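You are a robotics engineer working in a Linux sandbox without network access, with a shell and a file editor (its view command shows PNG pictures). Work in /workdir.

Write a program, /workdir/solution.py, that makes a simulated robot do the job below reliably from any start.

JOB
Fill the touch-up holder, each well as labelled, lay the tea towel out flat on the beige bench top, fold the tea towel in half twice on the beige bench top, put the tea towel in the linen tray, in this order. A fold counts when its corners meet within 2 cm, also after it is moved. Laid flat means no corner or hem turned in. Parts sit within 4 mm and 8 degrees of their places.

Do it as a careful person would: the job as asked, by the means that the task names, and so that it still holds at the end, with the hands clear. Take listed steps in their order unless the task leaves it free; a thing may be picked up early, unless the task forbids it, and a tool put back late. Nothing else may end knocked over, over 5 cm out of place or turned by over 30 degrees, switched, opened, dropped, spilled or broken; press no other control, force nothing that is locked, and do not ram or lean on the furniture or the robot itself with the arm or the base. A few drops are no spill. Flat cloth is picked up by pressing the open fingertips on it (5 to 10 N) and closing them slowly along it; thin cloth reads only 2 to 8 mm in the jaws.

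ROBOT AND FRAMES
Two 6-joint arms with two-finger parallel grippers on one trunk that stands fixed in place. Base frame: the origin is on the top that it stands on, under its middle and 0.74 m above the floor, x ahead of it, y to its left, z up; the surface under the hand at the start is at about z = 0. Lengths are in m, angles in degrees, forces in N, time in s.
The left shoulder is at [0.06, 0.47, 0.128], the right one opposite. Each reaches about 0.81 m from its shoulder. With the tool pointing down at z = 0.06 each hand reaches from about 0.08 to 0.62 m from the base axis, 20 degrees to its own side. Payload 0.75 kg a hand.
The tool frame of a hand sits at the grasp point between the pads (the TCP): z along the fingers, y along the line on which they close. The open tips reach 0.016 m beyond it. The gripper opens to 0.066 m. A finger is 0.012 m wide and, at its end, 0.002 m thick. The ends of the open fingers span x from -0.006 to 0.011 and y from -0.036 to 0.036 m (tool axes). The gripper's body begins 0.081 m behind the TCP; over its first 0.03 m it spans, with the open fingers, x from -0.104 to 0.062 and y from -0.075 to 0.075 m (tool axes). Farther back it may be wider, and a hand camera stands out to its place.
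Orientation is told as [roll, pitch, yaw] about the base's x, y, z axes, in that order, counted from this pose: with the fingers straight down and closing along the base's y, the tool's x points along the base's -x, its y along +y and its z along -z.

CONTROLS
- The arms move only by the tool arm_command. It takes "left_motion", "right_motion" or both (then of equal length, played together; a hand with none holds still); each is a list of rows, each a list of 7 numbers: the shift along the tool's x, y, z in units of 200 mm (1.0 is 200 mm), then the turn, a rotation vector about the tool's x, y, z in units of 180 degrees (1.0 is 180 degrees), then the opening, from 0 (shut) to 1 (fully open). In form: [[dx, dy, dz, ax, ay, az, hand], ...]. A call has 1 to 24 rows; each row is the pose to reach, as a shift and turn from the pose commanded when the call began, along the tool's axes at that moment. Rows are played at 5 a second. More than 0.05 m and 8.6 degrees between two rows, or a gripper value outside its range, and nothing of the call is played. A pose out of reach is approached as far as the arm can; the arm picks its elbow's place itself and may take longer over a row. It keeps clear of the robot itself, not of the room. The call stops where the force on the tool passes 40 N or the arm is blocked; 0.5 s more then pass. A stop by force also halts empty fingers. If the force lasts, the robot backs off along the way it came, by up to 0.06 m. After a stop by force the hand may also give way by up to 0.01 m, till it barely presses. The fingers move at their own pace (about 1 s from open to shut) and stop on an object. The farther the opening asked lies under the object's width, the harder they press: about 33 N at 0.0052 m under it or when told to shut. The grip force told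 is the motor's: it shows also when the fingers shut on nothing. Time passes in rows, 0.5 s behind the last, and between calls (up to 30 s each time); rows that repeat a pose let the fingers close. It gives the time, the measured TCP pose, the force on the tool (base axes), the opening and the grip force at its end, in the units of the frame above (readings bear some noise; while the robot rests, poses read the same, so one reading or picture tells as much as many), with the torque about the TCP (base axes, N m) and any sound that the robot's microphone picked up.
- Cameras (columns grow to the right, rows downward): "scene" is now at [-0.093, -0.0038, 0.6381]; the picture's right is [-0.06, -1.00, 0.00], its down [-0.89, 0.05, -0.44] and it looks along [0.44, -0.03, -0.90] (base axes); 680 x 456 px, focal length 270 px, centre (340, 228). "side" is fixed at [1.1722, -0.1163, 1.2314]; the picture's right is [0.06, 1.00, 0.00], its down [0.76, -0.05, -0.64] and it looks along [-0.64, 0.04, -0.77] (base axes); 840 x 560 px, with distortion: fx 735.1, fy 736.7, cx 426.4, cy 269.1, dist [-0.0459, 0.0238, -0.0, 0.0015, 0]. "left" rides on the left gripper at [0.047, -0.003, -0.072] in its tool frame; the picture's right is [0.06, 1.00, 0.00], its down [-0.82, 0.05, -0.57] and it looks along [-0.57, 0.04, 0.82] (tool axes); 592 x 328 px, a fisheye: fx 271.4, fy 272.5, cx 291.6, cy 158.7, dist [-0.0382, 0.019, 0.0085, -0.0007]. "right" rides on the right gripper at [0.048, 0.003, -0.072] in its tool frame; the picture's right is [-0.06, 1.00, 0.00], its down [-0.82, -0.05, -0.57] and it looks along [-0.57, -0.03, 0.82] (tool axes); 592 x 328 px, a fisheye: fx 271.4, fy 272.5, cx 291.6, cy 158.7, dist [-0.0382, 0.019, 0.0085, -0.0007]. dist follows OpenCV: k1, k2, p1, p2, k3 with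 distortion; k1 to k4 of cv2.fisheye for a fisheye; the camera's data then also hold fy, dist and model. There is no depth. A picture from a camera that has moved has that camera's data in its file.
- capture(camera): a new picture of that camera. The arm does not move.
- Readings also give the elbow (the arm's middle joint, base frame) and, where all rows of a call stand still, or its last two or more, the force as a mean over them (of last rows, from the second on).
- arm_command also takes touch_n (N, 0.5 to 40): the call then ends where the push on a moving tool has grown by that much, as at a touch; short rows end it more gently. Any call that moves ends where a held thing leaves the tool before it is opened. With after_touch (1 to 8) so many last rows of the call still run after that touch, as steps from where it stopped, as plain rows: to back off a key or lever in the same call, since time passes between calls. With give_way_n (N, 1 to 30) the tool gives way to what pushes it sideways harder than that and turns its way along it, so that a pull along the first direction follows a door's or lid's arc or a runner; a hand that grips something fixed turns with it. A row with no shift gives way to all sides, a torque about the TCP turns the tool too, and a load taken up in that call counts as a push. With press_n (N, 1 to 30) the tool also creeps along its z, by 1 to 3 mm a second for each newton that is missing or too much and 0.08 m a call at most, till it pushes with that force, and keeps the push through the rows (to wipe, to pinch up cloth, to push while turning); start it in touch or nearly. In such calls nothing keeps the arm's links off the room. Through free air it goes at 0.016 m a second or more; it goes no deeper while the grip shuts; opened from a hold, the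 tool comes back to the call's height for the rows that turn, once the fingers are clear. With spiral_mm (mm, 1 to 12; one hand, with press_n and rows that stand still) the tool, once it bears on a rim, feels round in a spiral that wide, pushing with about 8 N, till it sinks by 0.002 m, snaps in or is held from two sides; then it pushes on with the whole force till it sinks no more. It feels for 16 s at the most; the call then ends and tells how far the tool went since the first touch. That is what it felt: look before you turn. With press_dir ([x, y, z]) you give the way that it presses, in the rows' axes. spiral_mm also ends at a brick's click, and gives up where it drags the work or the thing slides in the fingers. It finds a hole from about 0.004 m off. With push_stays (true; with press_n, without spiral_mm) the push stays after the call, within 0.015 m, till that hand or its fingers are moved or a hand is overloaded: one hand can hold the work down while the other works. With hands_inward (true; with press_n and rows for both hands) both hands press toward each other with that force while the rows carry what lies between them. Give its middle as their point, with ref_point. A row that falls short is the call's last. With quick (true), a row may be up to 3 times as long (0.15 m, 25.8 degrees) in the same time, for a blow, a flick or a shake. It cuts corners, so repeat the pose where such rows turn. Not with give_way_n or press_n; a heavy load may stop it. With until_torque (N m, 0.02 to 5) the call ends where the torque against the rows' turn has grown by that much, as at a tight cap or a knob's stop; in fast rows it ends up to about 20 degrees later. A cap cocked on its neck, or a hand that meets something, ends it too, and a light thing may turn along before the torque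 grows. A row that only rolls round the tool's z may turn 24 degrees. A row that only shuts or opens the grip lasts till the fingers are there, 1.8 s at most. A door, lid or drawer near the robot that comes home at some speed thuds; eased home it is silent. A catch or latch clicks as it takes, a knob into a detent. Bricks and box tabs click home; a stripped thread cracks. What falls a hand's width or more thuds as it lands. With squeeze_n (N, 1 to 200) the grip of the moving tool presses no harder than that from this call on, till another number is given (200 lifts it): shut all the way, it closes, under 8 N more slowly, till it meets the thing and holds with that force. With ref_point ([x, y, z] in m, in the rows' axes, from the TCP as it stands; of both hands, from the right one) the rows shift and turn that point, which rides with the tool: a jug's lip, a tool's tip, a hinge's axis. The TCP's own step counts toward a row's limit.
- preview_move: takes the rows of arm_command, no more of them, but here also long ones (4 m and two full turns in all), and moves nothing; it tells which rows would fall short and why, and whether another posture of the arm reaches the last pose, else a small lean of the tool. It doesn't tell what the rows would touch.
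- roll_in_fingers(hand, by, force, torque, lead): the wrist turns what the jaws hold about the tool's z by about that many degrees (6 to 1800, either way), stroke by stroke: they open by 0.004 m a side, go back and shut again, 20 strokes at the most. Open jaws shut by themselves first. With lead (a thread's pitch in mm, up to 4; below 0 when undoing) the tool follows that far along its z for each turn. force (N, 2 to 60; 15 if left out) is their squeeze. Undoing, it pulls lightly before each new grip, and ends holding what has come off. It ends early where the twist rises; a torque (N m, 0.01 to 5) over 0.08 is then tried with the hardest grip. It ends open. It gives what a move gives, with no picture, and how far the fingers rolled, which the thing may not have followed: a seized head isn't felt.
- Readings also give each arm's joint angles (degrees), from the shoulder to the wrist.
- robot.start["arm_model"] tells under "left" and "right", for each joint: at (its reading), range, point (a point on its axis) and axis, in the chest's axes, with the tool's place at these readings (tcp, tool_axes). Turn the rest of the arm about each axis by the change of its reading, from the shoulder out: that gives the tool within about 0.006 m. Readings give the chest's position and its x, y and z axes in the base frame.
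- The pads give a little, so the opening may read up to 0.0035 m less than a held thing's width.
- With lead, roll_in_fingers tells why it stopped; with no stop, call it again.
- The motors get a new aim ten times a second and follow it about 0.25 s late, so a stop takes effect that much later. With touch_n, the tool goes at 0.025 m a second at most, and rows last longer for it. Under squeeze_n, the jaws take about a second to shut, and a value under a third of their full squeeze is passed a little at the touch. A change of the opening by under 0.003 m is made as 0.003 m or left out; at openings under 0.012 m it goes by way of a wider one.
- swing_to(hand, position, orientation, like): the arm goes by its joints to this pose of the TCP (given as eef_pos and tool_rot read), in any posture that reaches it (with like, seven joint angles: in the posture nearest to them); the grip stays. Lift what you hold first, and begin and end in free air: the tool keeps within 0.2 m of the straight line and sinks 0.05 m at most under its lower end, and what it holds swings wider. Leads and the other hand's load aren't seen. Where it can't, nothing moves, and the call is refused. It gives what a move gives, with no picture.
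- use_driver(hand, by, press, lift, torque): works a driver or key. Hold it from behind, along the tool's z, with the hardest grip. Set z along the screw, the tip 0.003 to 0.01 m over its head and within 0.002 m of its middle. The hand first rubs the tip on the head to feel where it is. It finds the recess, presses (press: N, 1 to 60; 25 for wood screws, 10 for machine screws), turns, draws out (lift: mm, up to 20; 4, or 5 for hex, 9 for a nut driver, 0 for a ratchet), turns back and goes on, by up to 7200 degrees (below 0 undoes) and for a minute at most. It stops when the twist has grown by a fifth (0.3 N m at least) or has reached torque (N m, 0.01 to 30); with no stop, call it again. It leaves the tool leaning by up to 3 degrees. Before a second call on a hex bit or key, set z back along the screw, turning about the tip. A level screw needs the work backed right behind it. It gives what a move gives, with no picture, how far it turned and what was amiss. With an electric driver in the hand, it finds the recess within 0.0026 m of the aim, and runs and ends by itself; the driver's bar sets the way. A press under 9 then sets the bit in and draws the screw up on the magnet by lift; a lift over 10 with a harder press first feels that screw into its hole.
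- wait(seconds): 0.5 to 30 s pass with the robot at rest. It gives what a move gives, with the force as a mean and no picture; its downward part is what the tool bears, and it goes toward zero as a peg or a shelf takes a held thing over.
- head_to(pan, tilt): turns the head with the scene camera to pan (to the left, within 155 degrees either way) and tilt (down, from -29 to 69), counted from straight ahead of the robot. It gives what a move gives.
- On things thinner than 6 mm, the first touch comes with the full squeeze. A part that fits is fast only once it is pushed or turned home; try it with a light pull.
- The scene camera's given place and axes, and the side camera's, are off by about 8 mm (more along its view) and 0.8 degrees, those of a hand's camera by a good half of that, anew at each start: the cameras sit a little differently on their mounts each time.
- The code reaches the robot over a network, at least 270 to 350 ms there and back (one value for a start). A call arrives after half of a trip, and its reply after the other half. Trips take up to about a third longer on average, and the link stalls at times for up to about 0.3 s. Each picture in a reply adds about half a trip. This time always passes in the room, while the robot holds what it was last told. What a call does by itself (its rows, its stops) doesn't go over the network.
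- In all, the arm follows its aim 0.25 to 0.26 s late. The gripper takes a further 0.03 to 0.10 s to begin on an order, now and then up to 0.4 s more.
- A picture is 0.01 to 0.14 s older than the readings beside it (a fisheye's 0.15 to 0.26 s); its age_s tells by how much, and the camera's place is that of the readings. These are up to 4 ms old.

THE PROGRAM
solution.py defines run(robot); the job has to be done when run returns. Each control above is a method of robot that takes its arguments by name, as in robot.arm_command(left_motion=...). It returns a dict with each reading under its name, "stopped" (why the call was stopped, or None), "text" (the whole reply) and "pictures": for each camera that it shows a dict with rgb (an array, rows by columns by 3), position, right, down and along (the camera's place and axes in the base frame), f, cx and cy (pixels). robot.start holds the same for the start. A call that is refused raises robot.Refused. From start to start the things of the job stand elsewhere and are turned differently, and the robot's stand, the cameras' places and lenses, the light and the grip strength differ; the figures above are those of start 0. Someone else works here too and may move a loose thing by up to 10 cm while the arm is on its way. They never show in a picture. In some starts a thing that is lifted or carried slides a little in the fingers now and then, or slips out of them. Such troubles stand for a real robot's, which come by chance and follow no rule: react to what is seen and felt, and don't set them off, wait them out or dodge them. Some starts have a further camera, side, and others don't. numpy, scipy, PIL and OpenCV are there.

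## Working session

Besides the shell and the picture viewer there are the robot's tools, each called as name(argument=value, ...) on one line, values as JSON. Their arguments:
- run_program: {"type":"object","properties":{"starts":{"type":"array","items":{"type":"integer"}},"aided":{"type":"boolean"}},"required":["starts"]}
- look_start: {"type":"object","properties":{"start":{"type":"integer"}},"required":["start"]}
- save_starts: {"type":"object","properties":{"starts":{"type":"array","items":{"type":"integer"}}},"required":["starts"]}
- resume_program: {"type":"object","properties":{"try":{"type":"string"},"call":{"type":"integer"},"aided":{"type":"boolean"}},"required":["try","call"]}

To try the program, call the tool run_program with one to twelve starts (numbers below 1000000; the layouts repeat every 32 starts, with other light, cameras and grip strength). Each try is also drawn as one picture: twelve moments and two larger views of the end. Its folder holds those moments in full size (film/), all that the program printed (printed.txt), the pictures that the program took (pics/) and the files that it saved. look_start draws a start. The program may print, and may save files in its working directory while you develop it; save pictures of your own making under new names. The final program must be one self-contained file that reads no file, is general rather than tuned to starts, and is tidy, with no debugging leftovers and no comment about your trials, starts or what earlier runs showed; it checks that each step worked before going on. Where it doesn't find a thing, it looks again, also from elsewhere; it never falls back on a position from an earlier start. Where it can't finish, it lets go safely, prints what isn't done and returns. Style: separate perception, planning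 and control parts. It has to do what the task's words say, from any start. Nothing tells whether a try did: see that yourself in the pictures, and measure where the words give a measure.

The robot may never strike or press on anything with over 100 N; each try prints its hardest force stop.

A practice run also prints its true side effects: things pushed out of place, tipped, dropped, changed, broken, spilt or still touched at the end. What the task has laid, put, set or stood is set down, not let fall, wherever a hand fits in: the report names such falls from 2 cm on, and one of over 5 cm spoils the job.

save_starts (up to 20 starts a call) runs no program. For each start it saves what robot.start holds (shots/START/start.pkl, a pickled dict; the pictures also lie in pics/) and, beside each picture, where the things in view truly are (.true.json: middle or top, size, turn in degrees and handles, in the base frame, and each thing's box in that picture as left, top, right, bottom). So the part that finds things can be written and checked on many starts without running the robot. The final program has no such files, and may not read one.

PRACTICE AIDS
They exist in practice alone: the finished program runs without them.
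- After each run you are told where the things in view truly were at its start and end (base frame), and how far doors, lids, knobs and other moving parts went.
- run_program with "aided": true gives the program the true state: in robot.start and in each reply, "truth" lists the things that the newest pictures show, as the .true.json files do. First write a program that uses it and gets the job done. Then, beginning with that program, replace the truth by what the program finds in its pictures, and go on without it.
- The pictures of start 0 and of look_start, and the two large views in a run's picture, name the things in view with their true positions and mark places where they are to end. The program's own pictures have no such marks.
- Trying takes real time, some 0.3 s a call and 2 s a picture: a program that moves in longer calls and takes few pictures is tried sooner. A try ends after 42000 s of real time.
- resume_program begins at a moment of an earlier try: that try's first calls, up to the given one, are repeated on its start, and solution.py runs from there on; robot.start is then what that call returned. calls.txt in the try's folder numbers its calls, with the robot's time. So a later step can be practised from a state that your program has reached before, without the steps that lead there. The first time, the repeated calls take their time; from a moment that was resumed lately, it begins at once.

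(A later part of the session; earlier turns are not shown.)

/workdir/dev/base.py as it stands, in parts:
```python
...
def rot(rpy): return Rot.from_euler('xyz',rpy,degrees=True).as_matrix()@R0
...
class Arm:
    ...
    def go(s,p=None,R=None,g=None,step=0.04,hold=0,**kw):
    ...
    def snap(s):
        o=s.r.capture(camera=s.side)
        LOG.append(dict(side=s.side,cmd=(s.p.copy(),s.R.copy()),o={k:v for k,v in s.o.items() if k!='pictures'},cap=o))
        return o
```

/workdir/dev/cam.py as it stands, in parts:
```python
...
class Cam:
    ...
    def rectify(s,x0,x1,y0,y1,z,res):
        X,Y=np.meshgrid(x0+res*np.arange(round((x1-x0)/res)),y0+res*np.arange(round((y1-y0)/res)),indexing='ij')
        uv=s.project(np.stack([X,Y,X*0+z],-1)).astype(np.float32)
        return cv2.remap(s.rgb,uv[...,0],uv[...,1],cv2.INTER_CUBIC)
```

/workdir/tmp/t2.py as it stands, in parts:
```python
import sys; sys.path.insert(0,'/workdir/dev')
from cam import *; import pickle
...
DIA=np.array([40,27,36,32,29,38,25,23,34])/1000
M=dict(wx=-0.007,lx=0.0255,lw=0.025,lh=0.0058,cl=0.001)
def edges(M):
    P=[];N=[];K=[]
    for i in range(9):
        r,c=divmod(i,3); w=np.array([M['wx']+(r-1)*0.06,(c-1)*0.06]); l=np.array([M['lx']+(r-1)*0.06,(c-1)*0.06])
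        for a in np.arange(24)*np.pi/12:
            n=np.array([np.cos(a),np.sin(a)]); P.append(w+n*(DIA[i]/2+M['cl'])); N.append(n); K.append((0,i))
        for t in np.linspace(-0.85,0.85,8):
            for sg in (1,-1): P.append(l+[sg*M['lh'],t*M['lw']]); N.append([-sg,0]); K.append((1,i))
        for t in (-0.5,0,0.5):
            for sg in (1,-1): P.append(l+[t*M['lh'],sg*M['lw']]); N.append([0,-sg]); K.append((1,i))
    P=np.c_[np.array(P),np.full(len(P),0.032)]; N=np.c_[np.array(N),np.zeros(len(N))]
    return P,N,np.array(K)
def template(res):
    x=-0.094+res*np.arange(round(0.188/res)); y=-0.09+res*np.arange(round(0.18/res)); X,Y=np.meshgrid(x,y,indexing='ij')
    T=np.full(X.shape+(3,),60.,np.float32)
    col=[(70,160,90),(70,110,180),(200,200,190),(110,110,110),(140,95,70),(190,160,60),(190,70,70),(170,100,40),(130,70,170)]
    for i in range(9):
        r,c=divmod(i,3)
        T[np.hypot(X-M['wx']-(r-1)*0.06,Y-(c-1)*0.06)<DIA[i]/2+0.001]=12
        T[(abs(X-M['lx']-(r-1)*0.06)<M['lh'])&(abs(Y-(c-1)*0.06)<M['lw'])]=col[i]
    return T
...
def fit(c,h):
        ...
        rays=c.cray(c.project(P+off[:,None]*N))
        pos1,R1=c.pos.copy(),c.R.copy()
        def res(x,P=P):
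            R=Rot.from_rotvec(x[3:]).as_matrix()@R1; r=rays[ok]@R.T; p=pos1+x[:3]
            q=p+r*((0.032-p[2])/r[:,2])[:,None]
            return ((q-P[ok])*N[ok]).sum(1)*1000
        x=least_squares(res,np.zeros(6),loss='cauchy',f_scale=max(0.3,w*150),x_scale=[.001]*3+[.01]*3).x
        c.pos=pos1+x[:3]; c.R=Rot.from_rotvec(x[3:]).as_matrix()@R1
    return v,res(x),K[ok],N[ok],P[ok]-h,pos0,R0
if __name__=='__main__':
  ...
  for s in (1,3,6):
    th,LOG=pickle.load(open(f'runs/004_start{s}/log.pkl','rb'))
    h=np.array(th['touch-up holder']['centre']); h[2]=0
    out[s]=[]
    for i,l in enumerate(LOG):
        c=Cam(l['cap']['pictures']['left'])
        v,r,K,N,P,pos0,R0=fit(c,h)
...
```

View /workdir/tmp/a.png

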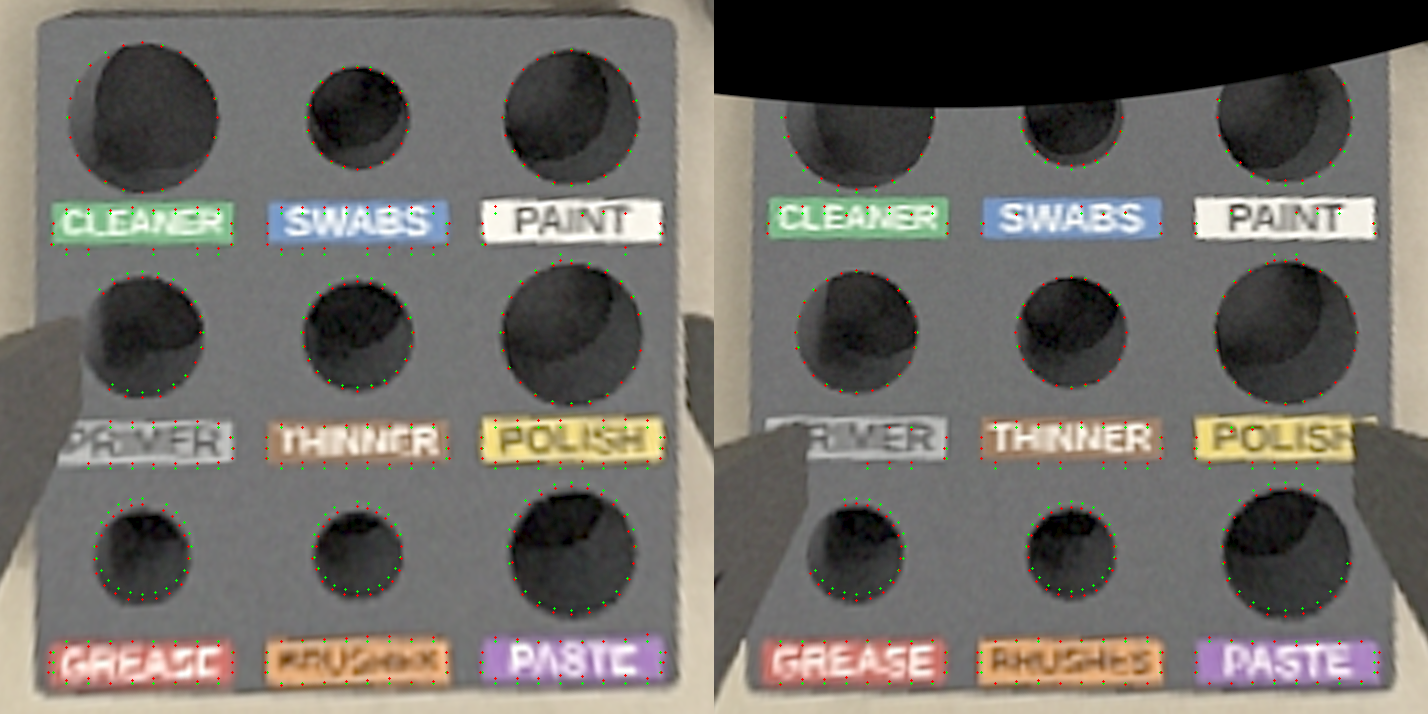

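```bash
cd /workdir; python3 - <<'E'
import re
s=open('tmp/t2.py').read()
s=s.replace("M=dict(wx=-0.007,lx=0.0255,lw=0.025,lh=0.0058,cl=0.001)","M=dict(wx=-0.005,lx=0.0245,lw=0.025,lh=0.0055,cl=0.0008,px=0.062,lpx=0.062)")
s=s.replace("M['wx']+(r-1)*0.06","M['wx']+(r-1)*M['px']").replace("M['lx']+(r-1)*0.06","M['lx']+(r-1)*M['lpx']").replace("M['wx']-(r-1)*0.06","M['wx']-(r-1)*M['px']").replace("M['lx']-(r-1)*0.06","M['lx']-(r-1)*M['lpx']")
s=s.replace("    return v,res(x),K[ok]","    c.rays=rays[ok]; c.ok=ok\n    return v,res(x),K[ok]")
open('tmp/t2.py','w').write(s)
E
cat > tmp/t4.py <<'E'
import sys; sys.path.insert(0,'/workdir/dev'); sys.path.insert(0,'/workdir/tmp')
from t2 import *
from scipy.sparse import lil_matrix
data=[]
for s in (1,6):
    th,LOG=pickle.load(open(f'runs/004_start{s}/log.pkl','rb'))
    h=np.array(th['touch-up holder']['centre']); h[2]=0
    data+=[(l,h) for l in LOG[7:]]
keys=['lx','lw','lh','cl','px','lpx']
for it in range(3):
    cs=[]
    for l,h in data:
        c=Cam(l['cap']['pictures']['left']); v,r,*_=fit(c,h); c.h=h; c.inl=np.mean(abs(r)<0.6); cs.append(c)
    print('inl',np.mean([c.inl for c in cs]))
    def res(x):
        m=dict(M); m.update(zip(keys,x[:6])); P,N,K=edges(m); o=[]
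        for i,c in enumerate(cs):
            y=x[6+6*i:12+6*i]; R=Rot.from_rotvec(y[3:]).as_matrix()@c.R; r=c.rays@R.T; p=c.pos+y[:3]-c.h
            q=p+r*((0.032-p[2])/r[:,2])[:,None]; o.append(((q-P[c.ok])*N[c.ok]).sum(1)*1000)
        return np.concatenate(o)
    x0=np.r_[[M[k] for k in keys],np.zeros(6*len(cs))]
    S=lil_matrix((sum(len(c.rays) for c in cs),len(x0))); S[:,:6]=1; a=0
    for i,c in enumerate(cs): S[a:a+len(c.rays),6+6*i:12+6*i]=1; a+=len(c.rays)
    r=least_squares(res,x0,jac_sparsity=S,loss='cauchy',f_scale=0.3,x_scale='jac',max_nfev=30)
    M.update(zip(keys,r.x[:6])); print({k:round(v*1000,2) for k,v in M.items()})
# outline
prof=[]
for c in cs:
    if c.inl>0.5: 
        im=c.rectify(c.h[0]-0.11,c.h[0]+0.11,c.h[1]-0.11,c.h[1]+0.11,0.032,0.00025).astype(float); im[im.sum(2)==0]=np.nan; prof.append(im.astype(np.float16))
im=np.nan_to_num(np.nanmedian(prof[::2],0)).astype(float)
cv2.imwrite('tmp/a.png',(255*(im/255.)**0.6).astype(np.uint8)[...,::-1])
g=im.max(2); 
d=np.abs(np.gradient(g[:,315:325].mean(1))); print('x edges',[-110+0.25*i for i in range(1,len(d)-1) if d[i]>d[i-1] and d[i]>=d[i+1] and d[i]>3])
d=np.abs(np.gradient(g[325:335].mean(0))); print('y edges',[-110+0.25*i for i in range(1,len(d)-1) if d[i]>d[i-1] and d[i]>=d[i+1] and d[i]>3])
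d=np.abs(np.gradient(g[80:100].mean(0))); print('y edges',[-110+0.25*i for i in range(1,len(d)-1) if d[i]>d[i-1] and d[i]>=d[i+1] and d[i]>3])
E
time python3 tmp/t4.py
```

```text
inl 0.7224049681739352
{'wx': -5.0, 'lx': np.float64(24.18), 'lw': np.float64(25.28), 'lh': np.float64(5.78), 'cl': np.float64(0.7), 'px': np.float64(61.38), 'lpx': np.float64(61.49)}
inl 0.8488725057865586
{'wx': -5.0, 'lx': np.float64(24.06), 'lw': np.float64(25.29), 'lh': np.float64(5.77), 'cl': np.float64(0.68), 'px': np.float64(61.16), 'lpx': np.float64(61.2)}
inl 0.8656508766826531
{'wx': -5.0, 'lx': np.float64(24.0), 'lw': np.float64(25.28), 'lh': np.float64(5.76), 'cl': np.float64(0.67), 'px': np.float64(61.06), 'lpx': np.float64(61.06)}
x edges [-94.0, 94.0]
y edges [-89.75, 89.75]
y edges [-89.5, 89.75, 103.75, 105.75, 108.75, 109.5]
real	0m27.349s
user	0m30.805s
sys	0m2.120s
```

View /workdir/tmp/a.png

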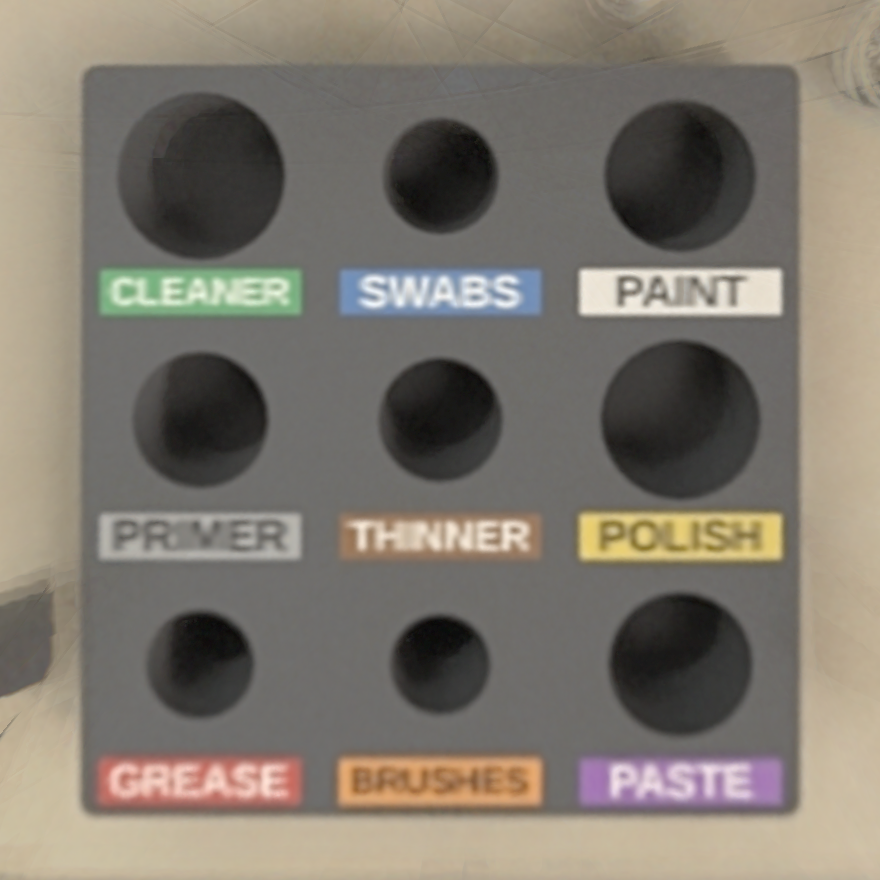

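```bash
cd /workdir; sed -i "s/^M=dict.*/M=dict(wx=-0.005,lx=0.024,lw=0.0253,lh=0.00575,cl=0.0007,px=0.061,lpx=0.061)/" tmp/t2.py; python3 tmp/t2.py >/dev/null; cat > tmp/t5.py <<'E'
import pickle,numpy as np
from scipy.spatial.transform import Rotation as Rot
from scipy.optimize import least_squares
np.set_printoptions(suppress=True,precision=2,linewidth=200)
out=pickle.load(open('tmp/cal.pkl','rb'))
R0=np.diag([-1.,1.,-1.])
def frames(q):
    q=np.radians(q); az=-q[0]; Rz=Rot.from_euler('z',az).as_matrix(); S=np.array([0.06,0.47,0.128])
    Ry=lambda a:Rot.from_euler('y',a).as_matrix()
    E=S+Rz@Ry(q[1])@[0.06,0,0.3]; F=Rz@Ry(q[1]+q[3]); W=E+F@[0,0,0.3]
    G=F@Rot.from_euler('z',-q[4]).as_matrix(); H=G@Ry(q[5])
    return [(S,np.array([0,0,-1.])),(S,Rz[:,1]),(E,Rz[:,1]),(W,-F[:,2]),(W,G[:,1]),(W,-H[:,2])],W+H@[0,0,0.2]
for s,L in out.items():
    A=[];b=[];rows=[]
    for i,(p,R,p0,Rr,o,inl,n) in enumerate(L):
        tcp=np.array(o['left_eef_pos']); dR=R@Rr.T; tt=p+dR@(tcp-p0); w=Rot.from_matrix(dR).as_rotvec()
        Rt=Rot.from_euler('xyz',o['left_tool_rot'],degrees=True).as_matrix()@R0
        fr,t2=frames(o['left_joint angles'])
        if s==1: print(i,'%.2f'%inl,(tt-tcp)*1000,np.degrees(w),(t2-tcp)*1000,np.array(o['left_joint angles']))
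        if inl<0.7: continue
        J=np.array([np.r_[np.cross(a,tcp-c),a] for c,a in fr]).T
        Mt=np.zeros((6,6)); Mt[:3,:3]=Rt; Mt[3:,3:]=Rt
        A.append(np.c_[J,Mt,np.eye(6)[:,:3]]); b.append(np.r_[tt-tcp,w])
    A=np.array(A); b=np.array(b); Wt=np.array([1000]*3+[250]*3)
    for cols in (range(6),range(12),range(15)):
        cols=list(cols)
        AA=(A*Wt[:,None]).reshape(-1,15)[:,cols]; bb=(b*Wt).ravel()
        x=np.linalg.solve(AA.T@AA+np.eye(len(cols))*2000,AA.T@bb)
        r=(b-A[:,:,cols]@x)
        print(s,'joint',np.degrees(x[:6]),'mount',x[6:9]*1000,np.degrees(x[9:12]),x[12:]*1000,'rms',r[:,:3].std(0)*1000,np.degrees(r[:,3:].std(0)))
E
python3 tmp/t5.py
```

```text
0 0.83 [-1.47 -0.38  4.73] [ 1.67 -1.68  0.96] [ 0.65 -0.17 -0.47] [27.3 14.2  0.  76.2  0.3 89.9 27. ]
1 0.86 [-1.16  0.05  4.86] [ 1.54 -1.63  0.96] [ 0.65 -0.17 -0.47] [27.3 14.2  0.  76.2  0.3 89.9 27. ]
2 0.88 [-1.13  0.36  4.9 ] [ 1.65 -1.52  0.85] [ 0.44 -0.56 -0.22] [22.7 13.   0.  80.   0.3 88.5 22.6]
3 0.86 [-1.33  0.7   5.09] [ 1.35 -1.65  0.92] [ 0.09 -0.39 -0.28] [27.3 14.3  0.  76.   0.2 89.5 27.4]
4 0.86 [-0.98 -0.19  4.97] [ 1.31 -1.58  0.99] [ 0.35 -0.44 -0.39] [31.8 18.5  0.  70.   0.1 91.3 31.8]
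5 0.87 [-0.9  -0.55  5.05] [ 1.73 -1.52  0.96] [ 0.5   0.29 -0.53] [27.6 16.5  0.  75.3  0.1 89.9 27.7]
6 0.87 [-1.62  0.36  4.68] [ 1.45 -1.65  1.04] [ 0.09 -0.38 -0.65] [25.3 22.   0.  64.7  0.2 93.2 25.4]
7 0.87 [-1.39 -0.1   4.75] [ 1.57 -1.7   0.88] [ 0.46  0.18 -0.07] [27.2 16.3  0.  75.6  0.1 89.7 27.3]
8 0.83 [-0.55 -0.09  4.76] [ 1.55 -1.68  0.83] [ 0.1   0.18 -0.6 ] [30.   9.4  0.  85.1  0.1 87.  30. ]
9 0.88 [-1.32 -0.29  4.96] [ 1.56 -1.62  0.99] [ 0.56 -0.03 -0.77] [27.6 14.5  0.  75.9  0.1 89.4 27.6]
10 0.89 [-0.84 -0.21  4.86] [ 1.47 -1.49  0.72] [ 0.37  0.1  -0.45] [27.6 14.9  0.  82.   0.1 82.6 27.6]
11 0.86 [-1.   0.2  4.9] [ 1.38 -1.55  0.87] [ 0.2   0.05 -0.55] [27.5 15.   0.  76.3  0.1 89.3 27.5]
12 0.91 [-1.63 -0.74  5.03] [ 1.44 -1.49  0.77] [ 0.34 -0.34 -0.44] [26.9 16.3  0.  78.3  0.3 84.6 56.5]
13 0.91 [-1.56 -2.15  4.89] [ 1.49 -1.48  0.76] [ 0.55 -0.59  0.04] [26.9 16.6  0.  78.3  0.3 84.7 86.5]
14 0.90 [-1.77 -1.26  4.65] [ 1.6  -1.56  0.76] [ 0.72 -0.52 -0.64] [26.8 16.7  0.  78.3  0.2 84.7 56.7]
15 0.89 [-1.01 -0.16  4.7 ] [ 1.55 -1.6   0.77] [ 0.61 -0.36 -0.54] [26.8 16.7  0.  78.3  0.2 84.8 26.7]
16 0.88 [0.33 0.4  4.88] [ 1.55 -1.39  0.78] [ 0.37 -0.33 -0.34] [26.8 16.7  0.  78.3  0.3 84.7 -3.1]
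17 0.89 [1.74 0.35 5.  ] [ 1.49 -1.35  0.76] [ 0.35 -0.35 -0.61] [ 26.8  16.8   0.   78.3   0.1  84.7 -33.2]
18 0.91 [ 2.26 -0.26  4.85] [ 1.52 -1.46  0.8 ] [ 0.34 -0.19 -0.41] [ 26.8  16.8   0.   78.3   0.1  84.8 -63.1]
19 0.88 [0.24 0.84 4.65] [ 1.47 -1.44  0.74] [ 0.5  -0.32 -0.44] [26.8 16.9  0.  78.1  0.1 84.9 -3.6]
20 0.90 [-0.96 -0.22  4.97] [ 1.54 -1.54  0.77] [ 0.5  -0.22 -0.24] [26.8 16.9  0.  78.1  0.1 84.9 26.7]
21 0.92 [ 0.03 -1.49  6.76] [ 1.39 -1.74  0.44] [ 0.07  0.13 -0.45] [ 25.8  16.9   0.   84.3 -12.7  81.2  10.1]
22 0.86 [-0.36  0.81  1.51] [ 2.29 -0.84  1.1 ] [-0.03 -0.49 -0.28] [ 18.8  36.2   0.   49.7  18.1 106.2  17.3]
23 0.87 [-0.34  0.44  4.91] [ 1.64 -1.23  0.5 ] [ 0.26 -0.49 -0.25] [22.3 11.3  0.  92.1  1.5 72.6  2.4]
24 0.90 [-1.65 -0.28  3.84] [ 1.55 -1.2   0.84] [ 0.16 -0.47 -0.23] [26.9 13.4  0.  81.4  9.4 82.1 64.1]
25 0.94 [-2.97 -1.06  4.57] [ 1.45 -1.39  0.68] [ 0.17 -0.61 -0.21] [21.1 19.3  0.  75.4  0.4 77.7 57.5]
26 0.92 [-1.01 -1.92  3.8 ] [ 1.92 -1.54  1.18] [ 0.22 -0.55 -1.03] [ 28.5  34.8   0.   49.7   6.1 108.   60.7]
27 0.90 [-2.17  0.95  2.22] [ 1.9  -0.95  0.53] [ 0.28 -0.61 -0.45] [20.3 11.4  0.  91.7 18.3 78.4 43. ]
28 0.89 [-1.12 -0.28  4.03] [ 1.64 -1.36  1.14] [ 0.06 -0.38 -0.29] [ 26.5  28.    0.   57.5   5.5 100.1  42.8]
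29 0.90 [-0.99 -1.6   5.84] [ 1.5  -1.81  0.6 ] [ 0.25  0.01 -0.66] [27.4 13.6  0.  84.  -7.9 88.  48.5]
30 0.86 [ 0.6  -2.67  4.88] [ 1.78 -1.98  1.24] [ 0.55  0.12 -0.17] [ 34.7  38.    0.   42.7  -3.2 122.1  19.1]
31 0.90 [ 1.18 -2.41  5.15] [ 1.55 -1.94  1.13] [ 0.58 -0.05 -0.92] [ 36.2  38.2   0.   45.   -5.7 116.6   1.9]
32 0.88 [-0.55 -1.94  6.96] [ 1.17 -2.08  0.62] [ 0.34 -0.42 -0.14] [ 33.   13.7   0.   83.1 -14.3  85.7  22.3]
33 0.90 [-2.86  0.56  1.77] [ 1.96 -0.76  0.87] [ 0.44 -0.01  0.05] [17.5 24.6  0.  68.1 19.7 85.2 49.4]
34 0.88 [ 1.53 -0.42  3.78] [ 2.35 -1.15  1.16] [ 0.48  0.18 -0.86] [ 18.4  37.2   0.   45.9   2.  115.1 -18.5]
1 joint [ 0.98 -0.64  0.04 -2.04 -0.08  1.93] mount [] [] [] rms [1.15 0.89 0.5 ] [0.08 0.12 0.05]
1 joint [ 1.1  -0.11  0.19 -2.09 -0.65  1.03] mount [ 1.71  1.69 -4.97] [ 0.1  -0.06 -1.01] [] rms [0.32 0.43 0.23] [0.09 0.12 0.06]
1 joint [ 0.54 -0.02 -0.34 -2.12 -0.26  0.75] mount [ 1.56  1.9  -5.98] [ 0.08 -0.02 -0.75] [-2.85 -3.84 -3.  ] rms [0.21 0.24 0.16] [0.09 0.09 0.03]
3 joint [-0.08 -1.88  2.29  1.43 -2.37  1.6 ] mount [] [] [] rms [0.63 1.32 0.61] [0.28 0.13 0.04]
3 joint [-0.39 -1.41  0.77  1.87 -0.84  0.54] mount [2.67 0.02 4.39] [ 0.04 -0.78 -0.55] [] rms [0.38 0.35 0.47] [0.02 0.13 0.02]
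3 joint [-0.01 -0.3  -0.41  1.8  -0.81  0.73] mount [ 3.26 -0.52  1.54] [ 0.06 -0.7  -0.73] [-3.63  5.71 -1.1 ] rms [0.19 0.07 0.49] [0.02 0.09 0.03]
6 joint [-1.45 -1.32  1.21  3.54 -0.5   1.  ] mount [] [] [] rms [1.34 1.12 0.77] [0.13 0.17 0.03]
6 joint [-1.38 -0.46  0.47  3.56 -0.36  0.54] mount [ 2.66  2.61 -2.53] [ 0.16 -0.26 -0.52] [] rms [0.49 0.43 0.48] [0.09 0.15 0.04]
6 joint [-1.13  0.14 -0.41  3.58 -0.11  0.66] mount [ 2.66  2.37 -4.35] [ 0.14 -0.25 -0.65] [-1.52  3.58 -1.86] rms [0.33 0.31 0.26] [0.09 0.14 0.03]
```

```bash
mkdir -p /workdir/src; cd /workdir; cat > src/00_head.py <<'E'
"""Fill the touch-up holder, lay the tea towel flat, fold it twice and put it in the linen tray.

The file has five parts: geometry, perception, planning, control and the job itself.
Lengths are in metres and angles in radians unless a name or a call says degrees.
"""
import itertools
from collections import namedtuple

import cv2
import numpy as np
from scipy import ndimage
from scipy.optimize import least_squares
from scipy.spatial.transform import Rotation
import os, pickle, sys, time  # dev
np.set_printoptions(suppress=True, precision=4, linewidth=200)  # dev
DEV = dict(n=0, t=0.0, f=None, calls=0, robot=None)  # dev
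def log(*a):  # dev
    if DEV['f'] is None: DEV['f'] = open('log.txt', 'a') if DEV['robot'] else sys.stdout  # dev
    print('[%d %.0f]' % (DEV['calls'], DEV['t']), *a, file=DEV['f'], flush=True)  # dev
def dump(name, obj):  # dev
    if DEV['robot']: pickle.dump(obj, open('d%04d_%s.pkl' % (DEV['calls'], name), 'wb'))  # dev
def show(name, rgb):  # dev
    if DEV['robot']: cv2.imwrite('v%04d_%s.jpg' % (DEV['calls'], name), np.ascontiguousarray(rgb[..., ::-1]))  # dev
E
cat > src/10_geometry.py <<'E'


# ======================================================================================
# Geometry: poses, the arms' kinematics and the cameras
# ======================================================================================

UP = np.array([0.0, 0.0, 1.0])
FINGERS_DOWN = np.diag([-1.0, 1.0, -1.0])
FULL_GAP = 0.066
TIP_LENGTH = 0.016

Pose = namedtuple("Pose", "p R")


def unit(v):
    v = np.asarray(v, float)
    return v / np.maximum(np.linalg.norm(v, axis=-1, keepdims=True), 1e-12)


def length(v):
    return np.linalg.norm(v, axis=-1)


def at(xy, z):
    """Points at height z over the given places."""
    xy = np.asarray(xy, float)[..., :2]
    return np.concatenate([xy, np.broadcast_to(z, xy.shape[:-1])[..., None]], axis=-1)


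def heading(v):
    return np.arctan2(v[1], v[0])


def direction(angle):
    return np.stack([np.cos(angle), np.sin(angle)], axis=-1)


def left_of(v):
    return np.stack([-v[..., 1], v[..., 0]], axis=-1)


def wrap(angle, period=2 * np.pi):
    return (angle + period / 2) % period - period / 2


def turn(vector):
    return Rotation.from_rotvec(vector).as_matrix()


def turn_between(a, b):
    """The rotation vector, in base axes, that takes orientation a to orientation b."""
    return Rotation.from_matrix(b @ a.T).as_rotvec()


def about_y(a):
    c, s = np.cos(a), np.sin(a)
    return np.array([[c, 0, s], [0, 1, 0], [-s, 0, c]])


def about_z(a):
    c, s = np.cos(a), np.sin(a)
    return np.array([[c, -s, 0], [s, c, 0], [0, 0, 1]])


def pointing_down(yaw, lean=0.0, lean_heading=None):
    """A tool orientation: fingers down, then leant so that they point toward lean_heading."""
    toward = yaw if lean_heading is None else lean_heading
    axis = np.array([np.sin(toward), -np.cos(toward), 0.0])
    return turn(axis * lean) @ about_z(yaw) @ FINGERS_DOWN


def blend(a, b, t):
    return Pose(a.p + t * (b.p - a.p), turn(t * turn_between(a.R, b.R)) @ a.R)


def compose(a, b):
    return Pose(a.p + a.R @ b.p, a.R @ b.R)


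def relative(a, b):
    """Pose b as seen from pose a."""
    return Pose(a.R.T @ (b.p - a.p), a.R.T @ b.R)


def nudged(pose, shift_and_turn):
    return Pose(pose.p + shift_and_turn[:3], turn(shift_and_turn[3:]) @ pose.R)


class Kinematics:
    """One arm's joints, and the fixed errors between its readings and its true pose."""

    UPPER_ARM = np.array([0.06, 0.0, 0.30])
    FOREARM = 0.30
    HAND = 0.20
    LIMITS = np.radians([[-175, 175], [-104, 70], [2, 178], [-175, 175], [-105, 126], [-175, 175]])

    def __init__(self, side):
        self.mirror = 1.0 if side == "right" else -1.0
        self.shoulder = np.array([0.06, -0.47 * self.mirror, 0.128])
        self.joint_errors = np.zeros(6)
        self.mount_error = np.zeros(6)

    def from_readings(self, degrees):
        m = self.mirror
        return np.radians(np.delete(degrees, 2)) * [m, 1, 1, m, 1, m]

    def links(self, q):
        """The elbow, the wrist and the tool pose."""
        waist = about_z(q[0])
        elbow = self.shoulder + waist @ about_y(q[1]) @ self.UPPER_ARM
        forearm = waist @ about_y(q[1] + q[2])
        wrist = elbow + self.FOREARM * forearm[:, 2]
        R = forearm @ about_z(q[3]) @ about_y(q[4]) @ about_z(q[5])
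        return elbow, wrist, Pose(wrist + self.HAND * R[:, 2], R)

    def forward(self, q):
        return self.links(q)[2]

    def inverse(self, pose):
        """The elbow-up joints for a pose; a pose beyond reach gives the stretched arm."""
        d = pose.p - self.HAND * pose.R[:, 2] - self.shoulder
        upper, fore, span = length(self.UPPER_ARM), self.FOREARM, length(d)
        crank = np.arctan2(self.UPPER_ARM[0], self.UPPER_ARM[2])
        inner = np.arccos(np.clip((upper ** 2 + span ** 2 - fore ** 2) / (2 * upper * span), -1, 1))
        bend = np.arccos(np.clip((span ** 2 - upper ** 2 - fore ** 2) / (2 * upper * fore), -1, 1))
        q = np.zeros(6)
        q[:3] = heading(d), np.arctan2(length(d[:2]), d[2]) - inner - crank, bend + crank
        w = (about_z(q[0]) @ about_y(q[1] + q[2])).T @ pose.R
        q[3:] = np.arctan2(w[1, 2], w[0, 2]), np.arccos(np.clip(w[2, 2], -1, 1)), np.arctan2(w[2, 1], -w[2, 0])
        return q

    def margin(self, pose):
        """How far the pose keeps the joints from their limits and from stretched postures."""
        q = self.inverse(pose)
        low, high = self.LIMITS.T
        stretched = q[2] - np.radians(26)
        straight_wrist = q[4] - np.radians(15)
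        rolled = np.radians(100) - abs(q[3])
        return min((q - low).min(), (high - q).min(), stretched, straight_wrist, rolled)

    def _shifted(self, pose, q, errors):
        a, b = self.forward(q), self.forward(q + errors)
        return Pose(pose.p + b.p - a.p, b.R @ a.R.T @ pose.R)

    def true_pose(self, read, q):
        return self._shifted(read, q, self.joint_errors)

    def read_pose(self, true):
        """The reading that the arm shows when the tool truly is at this pose."""
        return self._shifted(true, self.inverse(true), -self.joint_errors)

    def camera_mount(self, given):
        """The hand camera's true pose in the tool frame."""
        return nudged(given, self.mount_error)


class View:
    """A picture with the lens and the pose of the camera that took it."""

    def __init__(self, picture):
        self.rgb = np.asarray(picture["rgb"])
        u, _, v = np.linalg.svd(np.array([picture["right"], picture["down"], picture["along"]], float).T)
        self.given = self.pose = Pose(np.array(picture["position"], float), u @ v)
        self.focal = np.array([picture["f"], picture.get("fy", picture["f"])], float)
        self.centre = np.array([picture["cx"], picture["cy"]], float)
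        self.fisheye = np.array(picture["dist"], float) if picture.get("model") == "fisheye" else None
        self.blocked = np.zeros(self.rgb.shape[:2], np.uint8)
        if self.fisheye is not None:
            rows, cols = np.indices(self.blocked.shape)
            self.blocked[np.hypot(cols - self.centre[0], rows - self.centre[1]) > 0.48 * self.rgb.shape[1]] = 1

    def _bend(self, angle):
        return 1 + np.polyval(np.append(self.fisheye[::-1], 0.0), angle ** 2)

    def pixels(self, local):
        if self.fisheye is None:
            return local[..., :2] / np.maximum(local[..., 2:], 1e-3) * self.focal + self.centre
        radius = np.maximum(length(local[..., :2]), 1e-9)
        angle = np.minimum(np.arctan2(radius, local[..., 2]), 1.5)
        return local[..., :2] * (angle * self._bend(angle) / radius)[..., None] * self.focal + self.centre

    def project(self, points):
        return self.pixels((np.asarray(points, float) - self.pose.p) @ self.pose.R)

    def local_rays(self, uv):
        m = (np.asarray(uv, float) - self.centre) / self.focal
        if self.fisheye is None:
            return unit(at(m, 1.0))
        angle = bent = np.maximum(length(m), 1e-9)
        for _ in range(8):
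            angle = bent / self._bend(angle)
        return at(m * (np.sin(angle) / bent)[..., None], np.cos(angle))

    def rays(self, uv):
        return self.local_rays(uv) @ self.pose.R.T

    def on_level(self, uv, z):
        """Where the rays through these pixels meet the level plane at height z."""
        rays = self.rays(uv)
        return self.pose.p + rays * ((z - self.pose.p[2]) / np.minimum(rays[..., 2], -1e-3))[..., None]

    def sample(self, image, uv, outside=0.0):
        """Values of an image of this view's size at pixel positions of any shape."""
        uv = np.asarray(uv, np.float32)
        flat = uv.reshape(-1, 2)
        grid = np.resize(flat, (len(flat) // 1024 + 1, 1024, 2))
        values = cv2.remap(image, grid, None, cv2.INTER_LINEAR, borderValue=(outside,) * 4)
        return values.reshape((-1,) + image.shape[2:])[:len(flat)].reshape(uv.shape[:-1] + image.shape[2:])

    def sees(self, uv):
        return self.sample(self.blocked.astype(np.float32), uv, outside=1.0) < 0.01

    def outline_of(self, points):
        """A mask of the convex body that these points span."""
        mask = np.zeros_like(self.blocked)
        points = np.asarray(points, float).reshape(-1, 3)
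        points = points[(points - self.pose.p) @ self.pose.R[:, 2] > 0.005]
        if len(points) > 2:
            hull = cv2.convexHull(np.round(np.clip(self.project(points), -2000, 2000) * 8).astype(np.int32))
            cv2.fillConvexPoly(mask, hull, 1, shift=3)
        return mask
E
cat > build.py <<'E'
import sys,glob,re
mode=sys.argv[1] if len(sys.argv)>1 else 'dev'
txt=''.join(open(f).read() for f in sorted(glob.glob('/workdir/src/*.py')))
if mode=='release':
    txt=''.join(l for l in txt.splitlines(True) if not l.rstrip().endswith('# dev'))
    open('/workdir/solution.py','w').write(txt)
else:
    open('/workdir/dev/sol.py','w').write(txt)
    if mode!='lib':
        if len(sys.argv)>2: txt+='\n\n'+open(sys.argv[2]).read()
        open('/workdir/solution.py','w').write(txt)
compile(txt,'solution.py','exec')
print('built',mode,len(txt.splitlines()),'lines')
E
cat > solution.py <<'E'
import sys; sys.path.insert(0,'/workdir/dev')
from base import *
import base,io,contextlib
def run(robot):
  with open('log.txt','w') as f, contextlib.redirect_stdout(f):
    L=Arm(robot,'left'); Rr=Arm(robot,'right')
    th={t['name']:t for t in robot.start['truth']}
    h=np.array(th['touch-up holder']['centre']); h[2]=0
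    Rr.go([0.3,-0.35,0.25],rot([0,0,0]))
    names=['cleaner bottle', 'swab tube', 'cavity paint pot', 'primer pot', 'thinner bottle', 'polish jar', 'grease pot', 'brush tube', 'sanding paste pot']
    for i in [8,6,2,5,3,4,7,1,0]:
        t=th[names[i]]; c=np.array(t['centre']); H=t['size'][2]; D=t['size'][0]
        az=np.degrees(np.arctan2(c[1]-0.47,c[0]-0.06)); R=rot([0,0,az])
        o=robot.swing_to(hand='left',position=[c[0],c[1],0.17],orientation=[0,0,az],like=L.o['left_joint angles']); print(o['text'].splitlines()[0:3],o['text'].splitlines()[-1])
        L.p=np.array([c[0],c[1],0.17]); L.R=R
        L.go([c[0],c[1],H+0.04],hold=1); L.snap()
        L.go([c[0],c[1],H-0.012],hold=1); L.snap()
        L.go(g=0,hold=1,squeeze_n=20); L.snap()
        L.go([c[0],c[1],H+0.13],hold=1); L.snap()
        w=h+[-0.005+0.061*(i//3-1),0.06*(i%3-1),0]
        L.go([w[0],w[1],H+0.12],rot([0,0,-20]),hold=1)
        L.go([w[0],w[1],H+0.025],hold=1); L.snap()
        o=L.go(hold=2,press_n=8,spiral_mm=7); print(o['text'].splitlines()[-3:]); L.p=np.array(o['left_eef_pos']); L.snap()
        L.go(g=min(1,(D+0.012)/0.066),hold=1)
        L.go(L.p*[1,1,0]+[0,0,0.17],hold=1); o=L.snap(); L.g=1; L.go()
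        print('RESULT',names[i],w,[ (t['centre'],t['tilt']) for t in o['truth'] if t['name']==names[i]])
    pickle.dump((th,LOG),open('log.pkl','wb'))
E
```

```text
(no output)
```

run_program(starts=[14], aided=true)

```text
start 14: the program ran to its end; ended at 335 s after 163 calls; force stops 1, the hardest at 56 N; side effects: tk paste on the floor; picture: runs/005_start14/film.png
truly, at the start (base frame, m): cleaner bottle middle [0.32, 0.397, 0.053], turned 34.0 degrees; swab tube middle [0.301, 0.153, 0.043], turned 113.0 degrees; cavity paint pot middle [0.035, 0.22, 0.03], turned 54.0 degrees; primer pot middle [0.203, 0.04, 0.03], turned 97.0 degrees; thinner bottle middle [0.159, 0.133, 0.04], turned -152.0 degrees; polish jar middle [0.123, 0.319, 0.028], turned 144.0 degrees; grease pot middle [0.307, 0.489, 0.028], turned 134.0 degrees; brush tube middle [0.282, 0.062, 0.043], turned 179.0 degrees; sanding paste pot middle [0.221, 0.253, 0.028], turned 63.0 degrees; tea towel middle [0.368, -0.026, 0.021], its own corners [[0.369, -0.072, 0.01], [0.291, -0.146, 0.012], [0.357, 0.051, 0.001], [0.501, -0.02, 0.013]], 27% lying open; beige bench top top [0.26, -0.02, 0.0], turned 90.0 degrees; tray top [0.41, -0.415, 0.004], turned 90.0 degrees; touch-up holder middle [0.475, 0.32, 0.016], turned 90.0 degrees
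truly, at the end (base frame, m): cleaner bottle middle [0.417, 0.265, 0.053], turned 33.0 degrees; swab tube middle [0.344, 0.366, 0.013], turned -85.0 degrees; cavity paint pot middle [0.455, 0.212, 0.018], turned -68.0 degrees; primer pot middle [0.393, -0.037, 0.019], turned -11.0 degrees; thinner bottle middle [0.164, 0.139, 0.04], turned -165.0 degrees; polish jar middle [0.458, 0.032, 0.021], turned 113.0 degrees; grease pot middle [0.171, -0.386, 0.013], turned 73.0 degrees; brush tube middle [0.248, 0.169, 0.011], turned -109.0 degrees; sanding paste pot middle [0.865, 0.344, -0.723], turned 68.0 degrees; tea towel middle [0.364, -0.03, 0.015], its own corners [[0.366, -0.079, 0.01], [0.285, -0.147, 0.011], [0.35, 0.092, 0.001], [0.498, -0.013, 0.017]], 29% lying open; beige bench top top [0.26, -0.02, 0.0], turned 90.0 degrees; tray top [0.41, -0.415, 0.004], turned 90.0 degrees; touch-up holder middle [0.262, 0.085, 0.03], turned 48.0 degrees; linen tray middle [0.41, -0.415, 0.015], turned 90.0 degrees
```

```bash
cd /workdir; cut -c1-420 runs/005_start14/log.txt | head -30; grep RESULT runs/005_start14/log.txt
```

```text
right cmd [ 0.3  -0.35  0.25] err [ 2.5  1.8 -3. ] [0.5, 0.5, 0.1] F [4.0, 2.2, 1.6] gap 0.066 0.0 stop None t 2.5 real 1.4
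['t: 4.2', 'left_eef_pos: [0.2224, 0.2526, 0.1632]', 'left_tool_rot: [-0.1, 1.9, -52.9]'] head pan, tilt: [-2.5, 64.1]
left cmd [0.221 0.253 0.096] err [-0.5  1.5  1.6] [-0.1, 0.1, -53.0] F [0.5, 0.4, 2.4] gap 0.066 0.1 stop None t 5.7 real 0.7
left cmd [0.221 0.253 0.044] err [-0.2  0.3  1.7] [-0.1, 0.1, -53.1] F [1.5, 0.5, 2.7] gap 0.066 0.1 stop None t 7.5 real 0.8
left cmd [0.221 0.253 0.044] err [-0.9  0.9  0.8] [0.0, 0.3, -53.4] F [0.2, 0.2, 6.3] gap 0.0295 17.2 stop None t 10.5 real 1.8
left cmd [0.221 0.253 0.186] err [ -0.4   1.9 -11.7] [0.0, 2.1, -53.3] F [0.8, -1.2, -3.3] gap 0.0295 17.3 stop None t 12.8 real 1.8
left cmd [0.531 0.38  0.176] err [-1.8 -3.3 -6.8] [-0.1, 1.0, -20.6] F [-7.0, 0.7, -2.4] gap 0.0295 17.7 stop None t 16.0 real 2.9
left cmd [0.531 0.38  0.081] err [-1.8 -2.5 -2. ] [0.0, 0.6, -20.4] F [1.0, -1.2, 0.2] gap 0.0295 17.3 stop None t 17.6 real 1.6
left cmd [0.531 0.38  0.081] err [-2.1  1.8 -9.8] [-0.2, 0.2, -20.1] F [-6.8, -0.8, 8.7] gap 0.0276 18.8 stop None t 35.6 real 18.6
['chest position: [-0.0001, 0.0002, 0.128]', 'chest axes: [[1.0, 0.0, 0.0002], [0.0, 1.0, 0.0001], [-0.0002, -0.0001, 1.0]]', 'head pan, tilt: [-2.5, 64.1]']
left cmd [0.5289 0.3818 0.0712] err [ 2.2  3.6 -6. ] [-0.2, 0.4, -20.0] F [-2.1, 0.9, 0.9] gap 0.0465 0.1 stop None t 37.6 real 1.3
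left cmd [0.5289 0.3818 0.17  ] err [  3.2   3.8 -28.9] [-0.7, 2.9, -20.1] F [-0.2, -0.7, -2.1] gap 0.0465 0.1 stop None t 39.2 real 0.9
left cmd [0.5289 0.3818 0.17  ] err [  3.8   4.5 -26.1] [-0.4, 2.9, -20.1] F [-0.4, 0.2, -2.7] gap 0.066 0.1 stop None t 41.0 real 0.8
RESULT sanding paste pot [0.531 0.38  0.   ] [([0.544, 0.379, 0.06], 0)]
['t: 43.1', 'left_eef_pos: [0.3084, 0.4891, 0.1641]', 'left_tool_rot: [0.0, 1.9, 4.0]'] head pan, tilt: [-2.5, 64.1]
left cmd [0.307 0.489 0.095] err [-0.1  0.   1.1] [0.0, 0.3, 4.1] F [0.4, -0.6, 2.1] gap 0.066 0.1 stop None t 44.5 real 0.8
left cmd [0.307 0.489 0.043] err [0.1 0.  0.3] [0.0, 0.2, 4.1] F [0.8, -0.6, 3.3] gap 0.066 0.0 stop None t 46.3 real 0.9
left cmd [0.307 0.489 0.043] err [-0.3  0.1 -1.2] [0.0, 0.1, 4.3] F [0.4, -0.5, 4.6] gap 0.0236 18.3 stop None t 49.3 real 1.9
left cmd [0.307 0.489 0.185] err [ -1.4   0.1 -10.7] [0.0, 2.2, 4.3] F [0.4, 0.3, -3.7] gap 0.0236 17.9 stop None t 51.6 real 1.9
left cmd [0.531 0.26  0.175] err [-0.4  2.7 -7.6] [0.0, 0.9, -19.6] F [-7.5, 4.0, -3.6] gap 0.0236 18.7 stop None t 54.8 real 2.4
left cmd [0.531 0.26  0.08 ] err [ 0.   2.3 -2.9] [-0.1, 0.5, -19.7] F [1.0, -1.2, 1.9] gap 0.0236 18.2 stop None t 56.4 real 1.3
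left cmd [0.531 0.26  0.08 ] err [ -3.1  -6.8 -31.7] [0.3, 0.2, -20.0] F [1.2, -0.5, 5.9] gap 0.0236 18.8 stop stopped in row 3 (left hand): it sank and bears again, or is held from two sides; the commanded pose is now the measured one t 70.5 real 14.8
['chest axes: [[1.0, 0.0, 0.0001], [0.0, 1.0, 0.0001], [-0.0001, -0.0001, 1.0]]', 'head pan, tilt: [-2.5, 64.1]', 'stopped in row 3 (left hand): it sank and bears again, or is held from two sides; the commanded pose is now the measured one']
left cmd [0.5279 0.2532 0.0483] err [1.7 4.1 0.5] [0.6, 0.1, -19.9] F [2.7, -0.2, 2.8] gap 0.0366 0.0 stop None t 72.6 real 1.7
left cmd [0.5279 0.2532 0.17  ] err [  0.6   1.1 -13.8] [0.6, 1.4, -19.9] F [-1.7, 0.9, -1.5] gap 0.0366 0.1 stop None t 74.4 real 1.2
left cmd [0.5279 0.2532 0.17  ] err [  0.8   0.4 -11.8] [0.5, 1.2, -19.9] F [-1.9, 1.1, -2.5] gap 0.0657 0.0 stop None t 76.2 real 0.8
RESULT grease pot [0.531 0.26  0.   ] [([0.531, 0.26, 0.034], 0)]
['t: 78.6', 'left_eef_pos: [0.0362, 0.2187, 0.1643]', 'left_tool_rot: [-0.1, 1.7, -95.3]'] head pan, tilt: [-2.5, 64.1]
left cmd [0.035 0.22  0.1  ] err [0.4 0.2 1.3] [-0.1, 0.1, -95.5] F [0.3, -0.1, 2.4] gap 0.0657 0.1 stop None t 80.0 real 0.7
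left cmd [0.035 0.22  0.048] err [0.2 0.1 1.3] [-0.1, 0.1, -95.6] F [-0.1, 0.3, 2.1] gap 0.0657 0.1 stop None t 81.8 real 0.8
RESULT sanding paste pot [0.531 0.38  0.   ] [([0.544, 0.379, 0.06], 0)]
RESULT grease pot [0.531 0.26  0.   ] [([0.531, 0.26, 0.034], 0)]
RESULT cavity paint pot [0.409 0.38  0.   ] [([0.436, 0.372, 0.062], 0)]
RESULT polish jar [0.47 0.38 0.  ] [([0.49, 0.375, 0.06], 0)]
RESULT primer pot [0.47 0.26 0.  ] [([0.49, 0.265, 0.062], 0)]
RESULT thinner bottle [0.47 0.32 0.  ] [([0.174, 0.129, 0.04], 0)]
RESULT brush tube [0.531 0.32  0.   ] [([0.239, 0.159, 0.012], 90)]
RESULT swab tube [0.409 0.32  0.   ] [([0.344, 0.366, 0.013], 90)]
RESULT cleaner bottle [0.409 0.26  0.   ] [([0.417, 0.265, 0.053], 0)]
```

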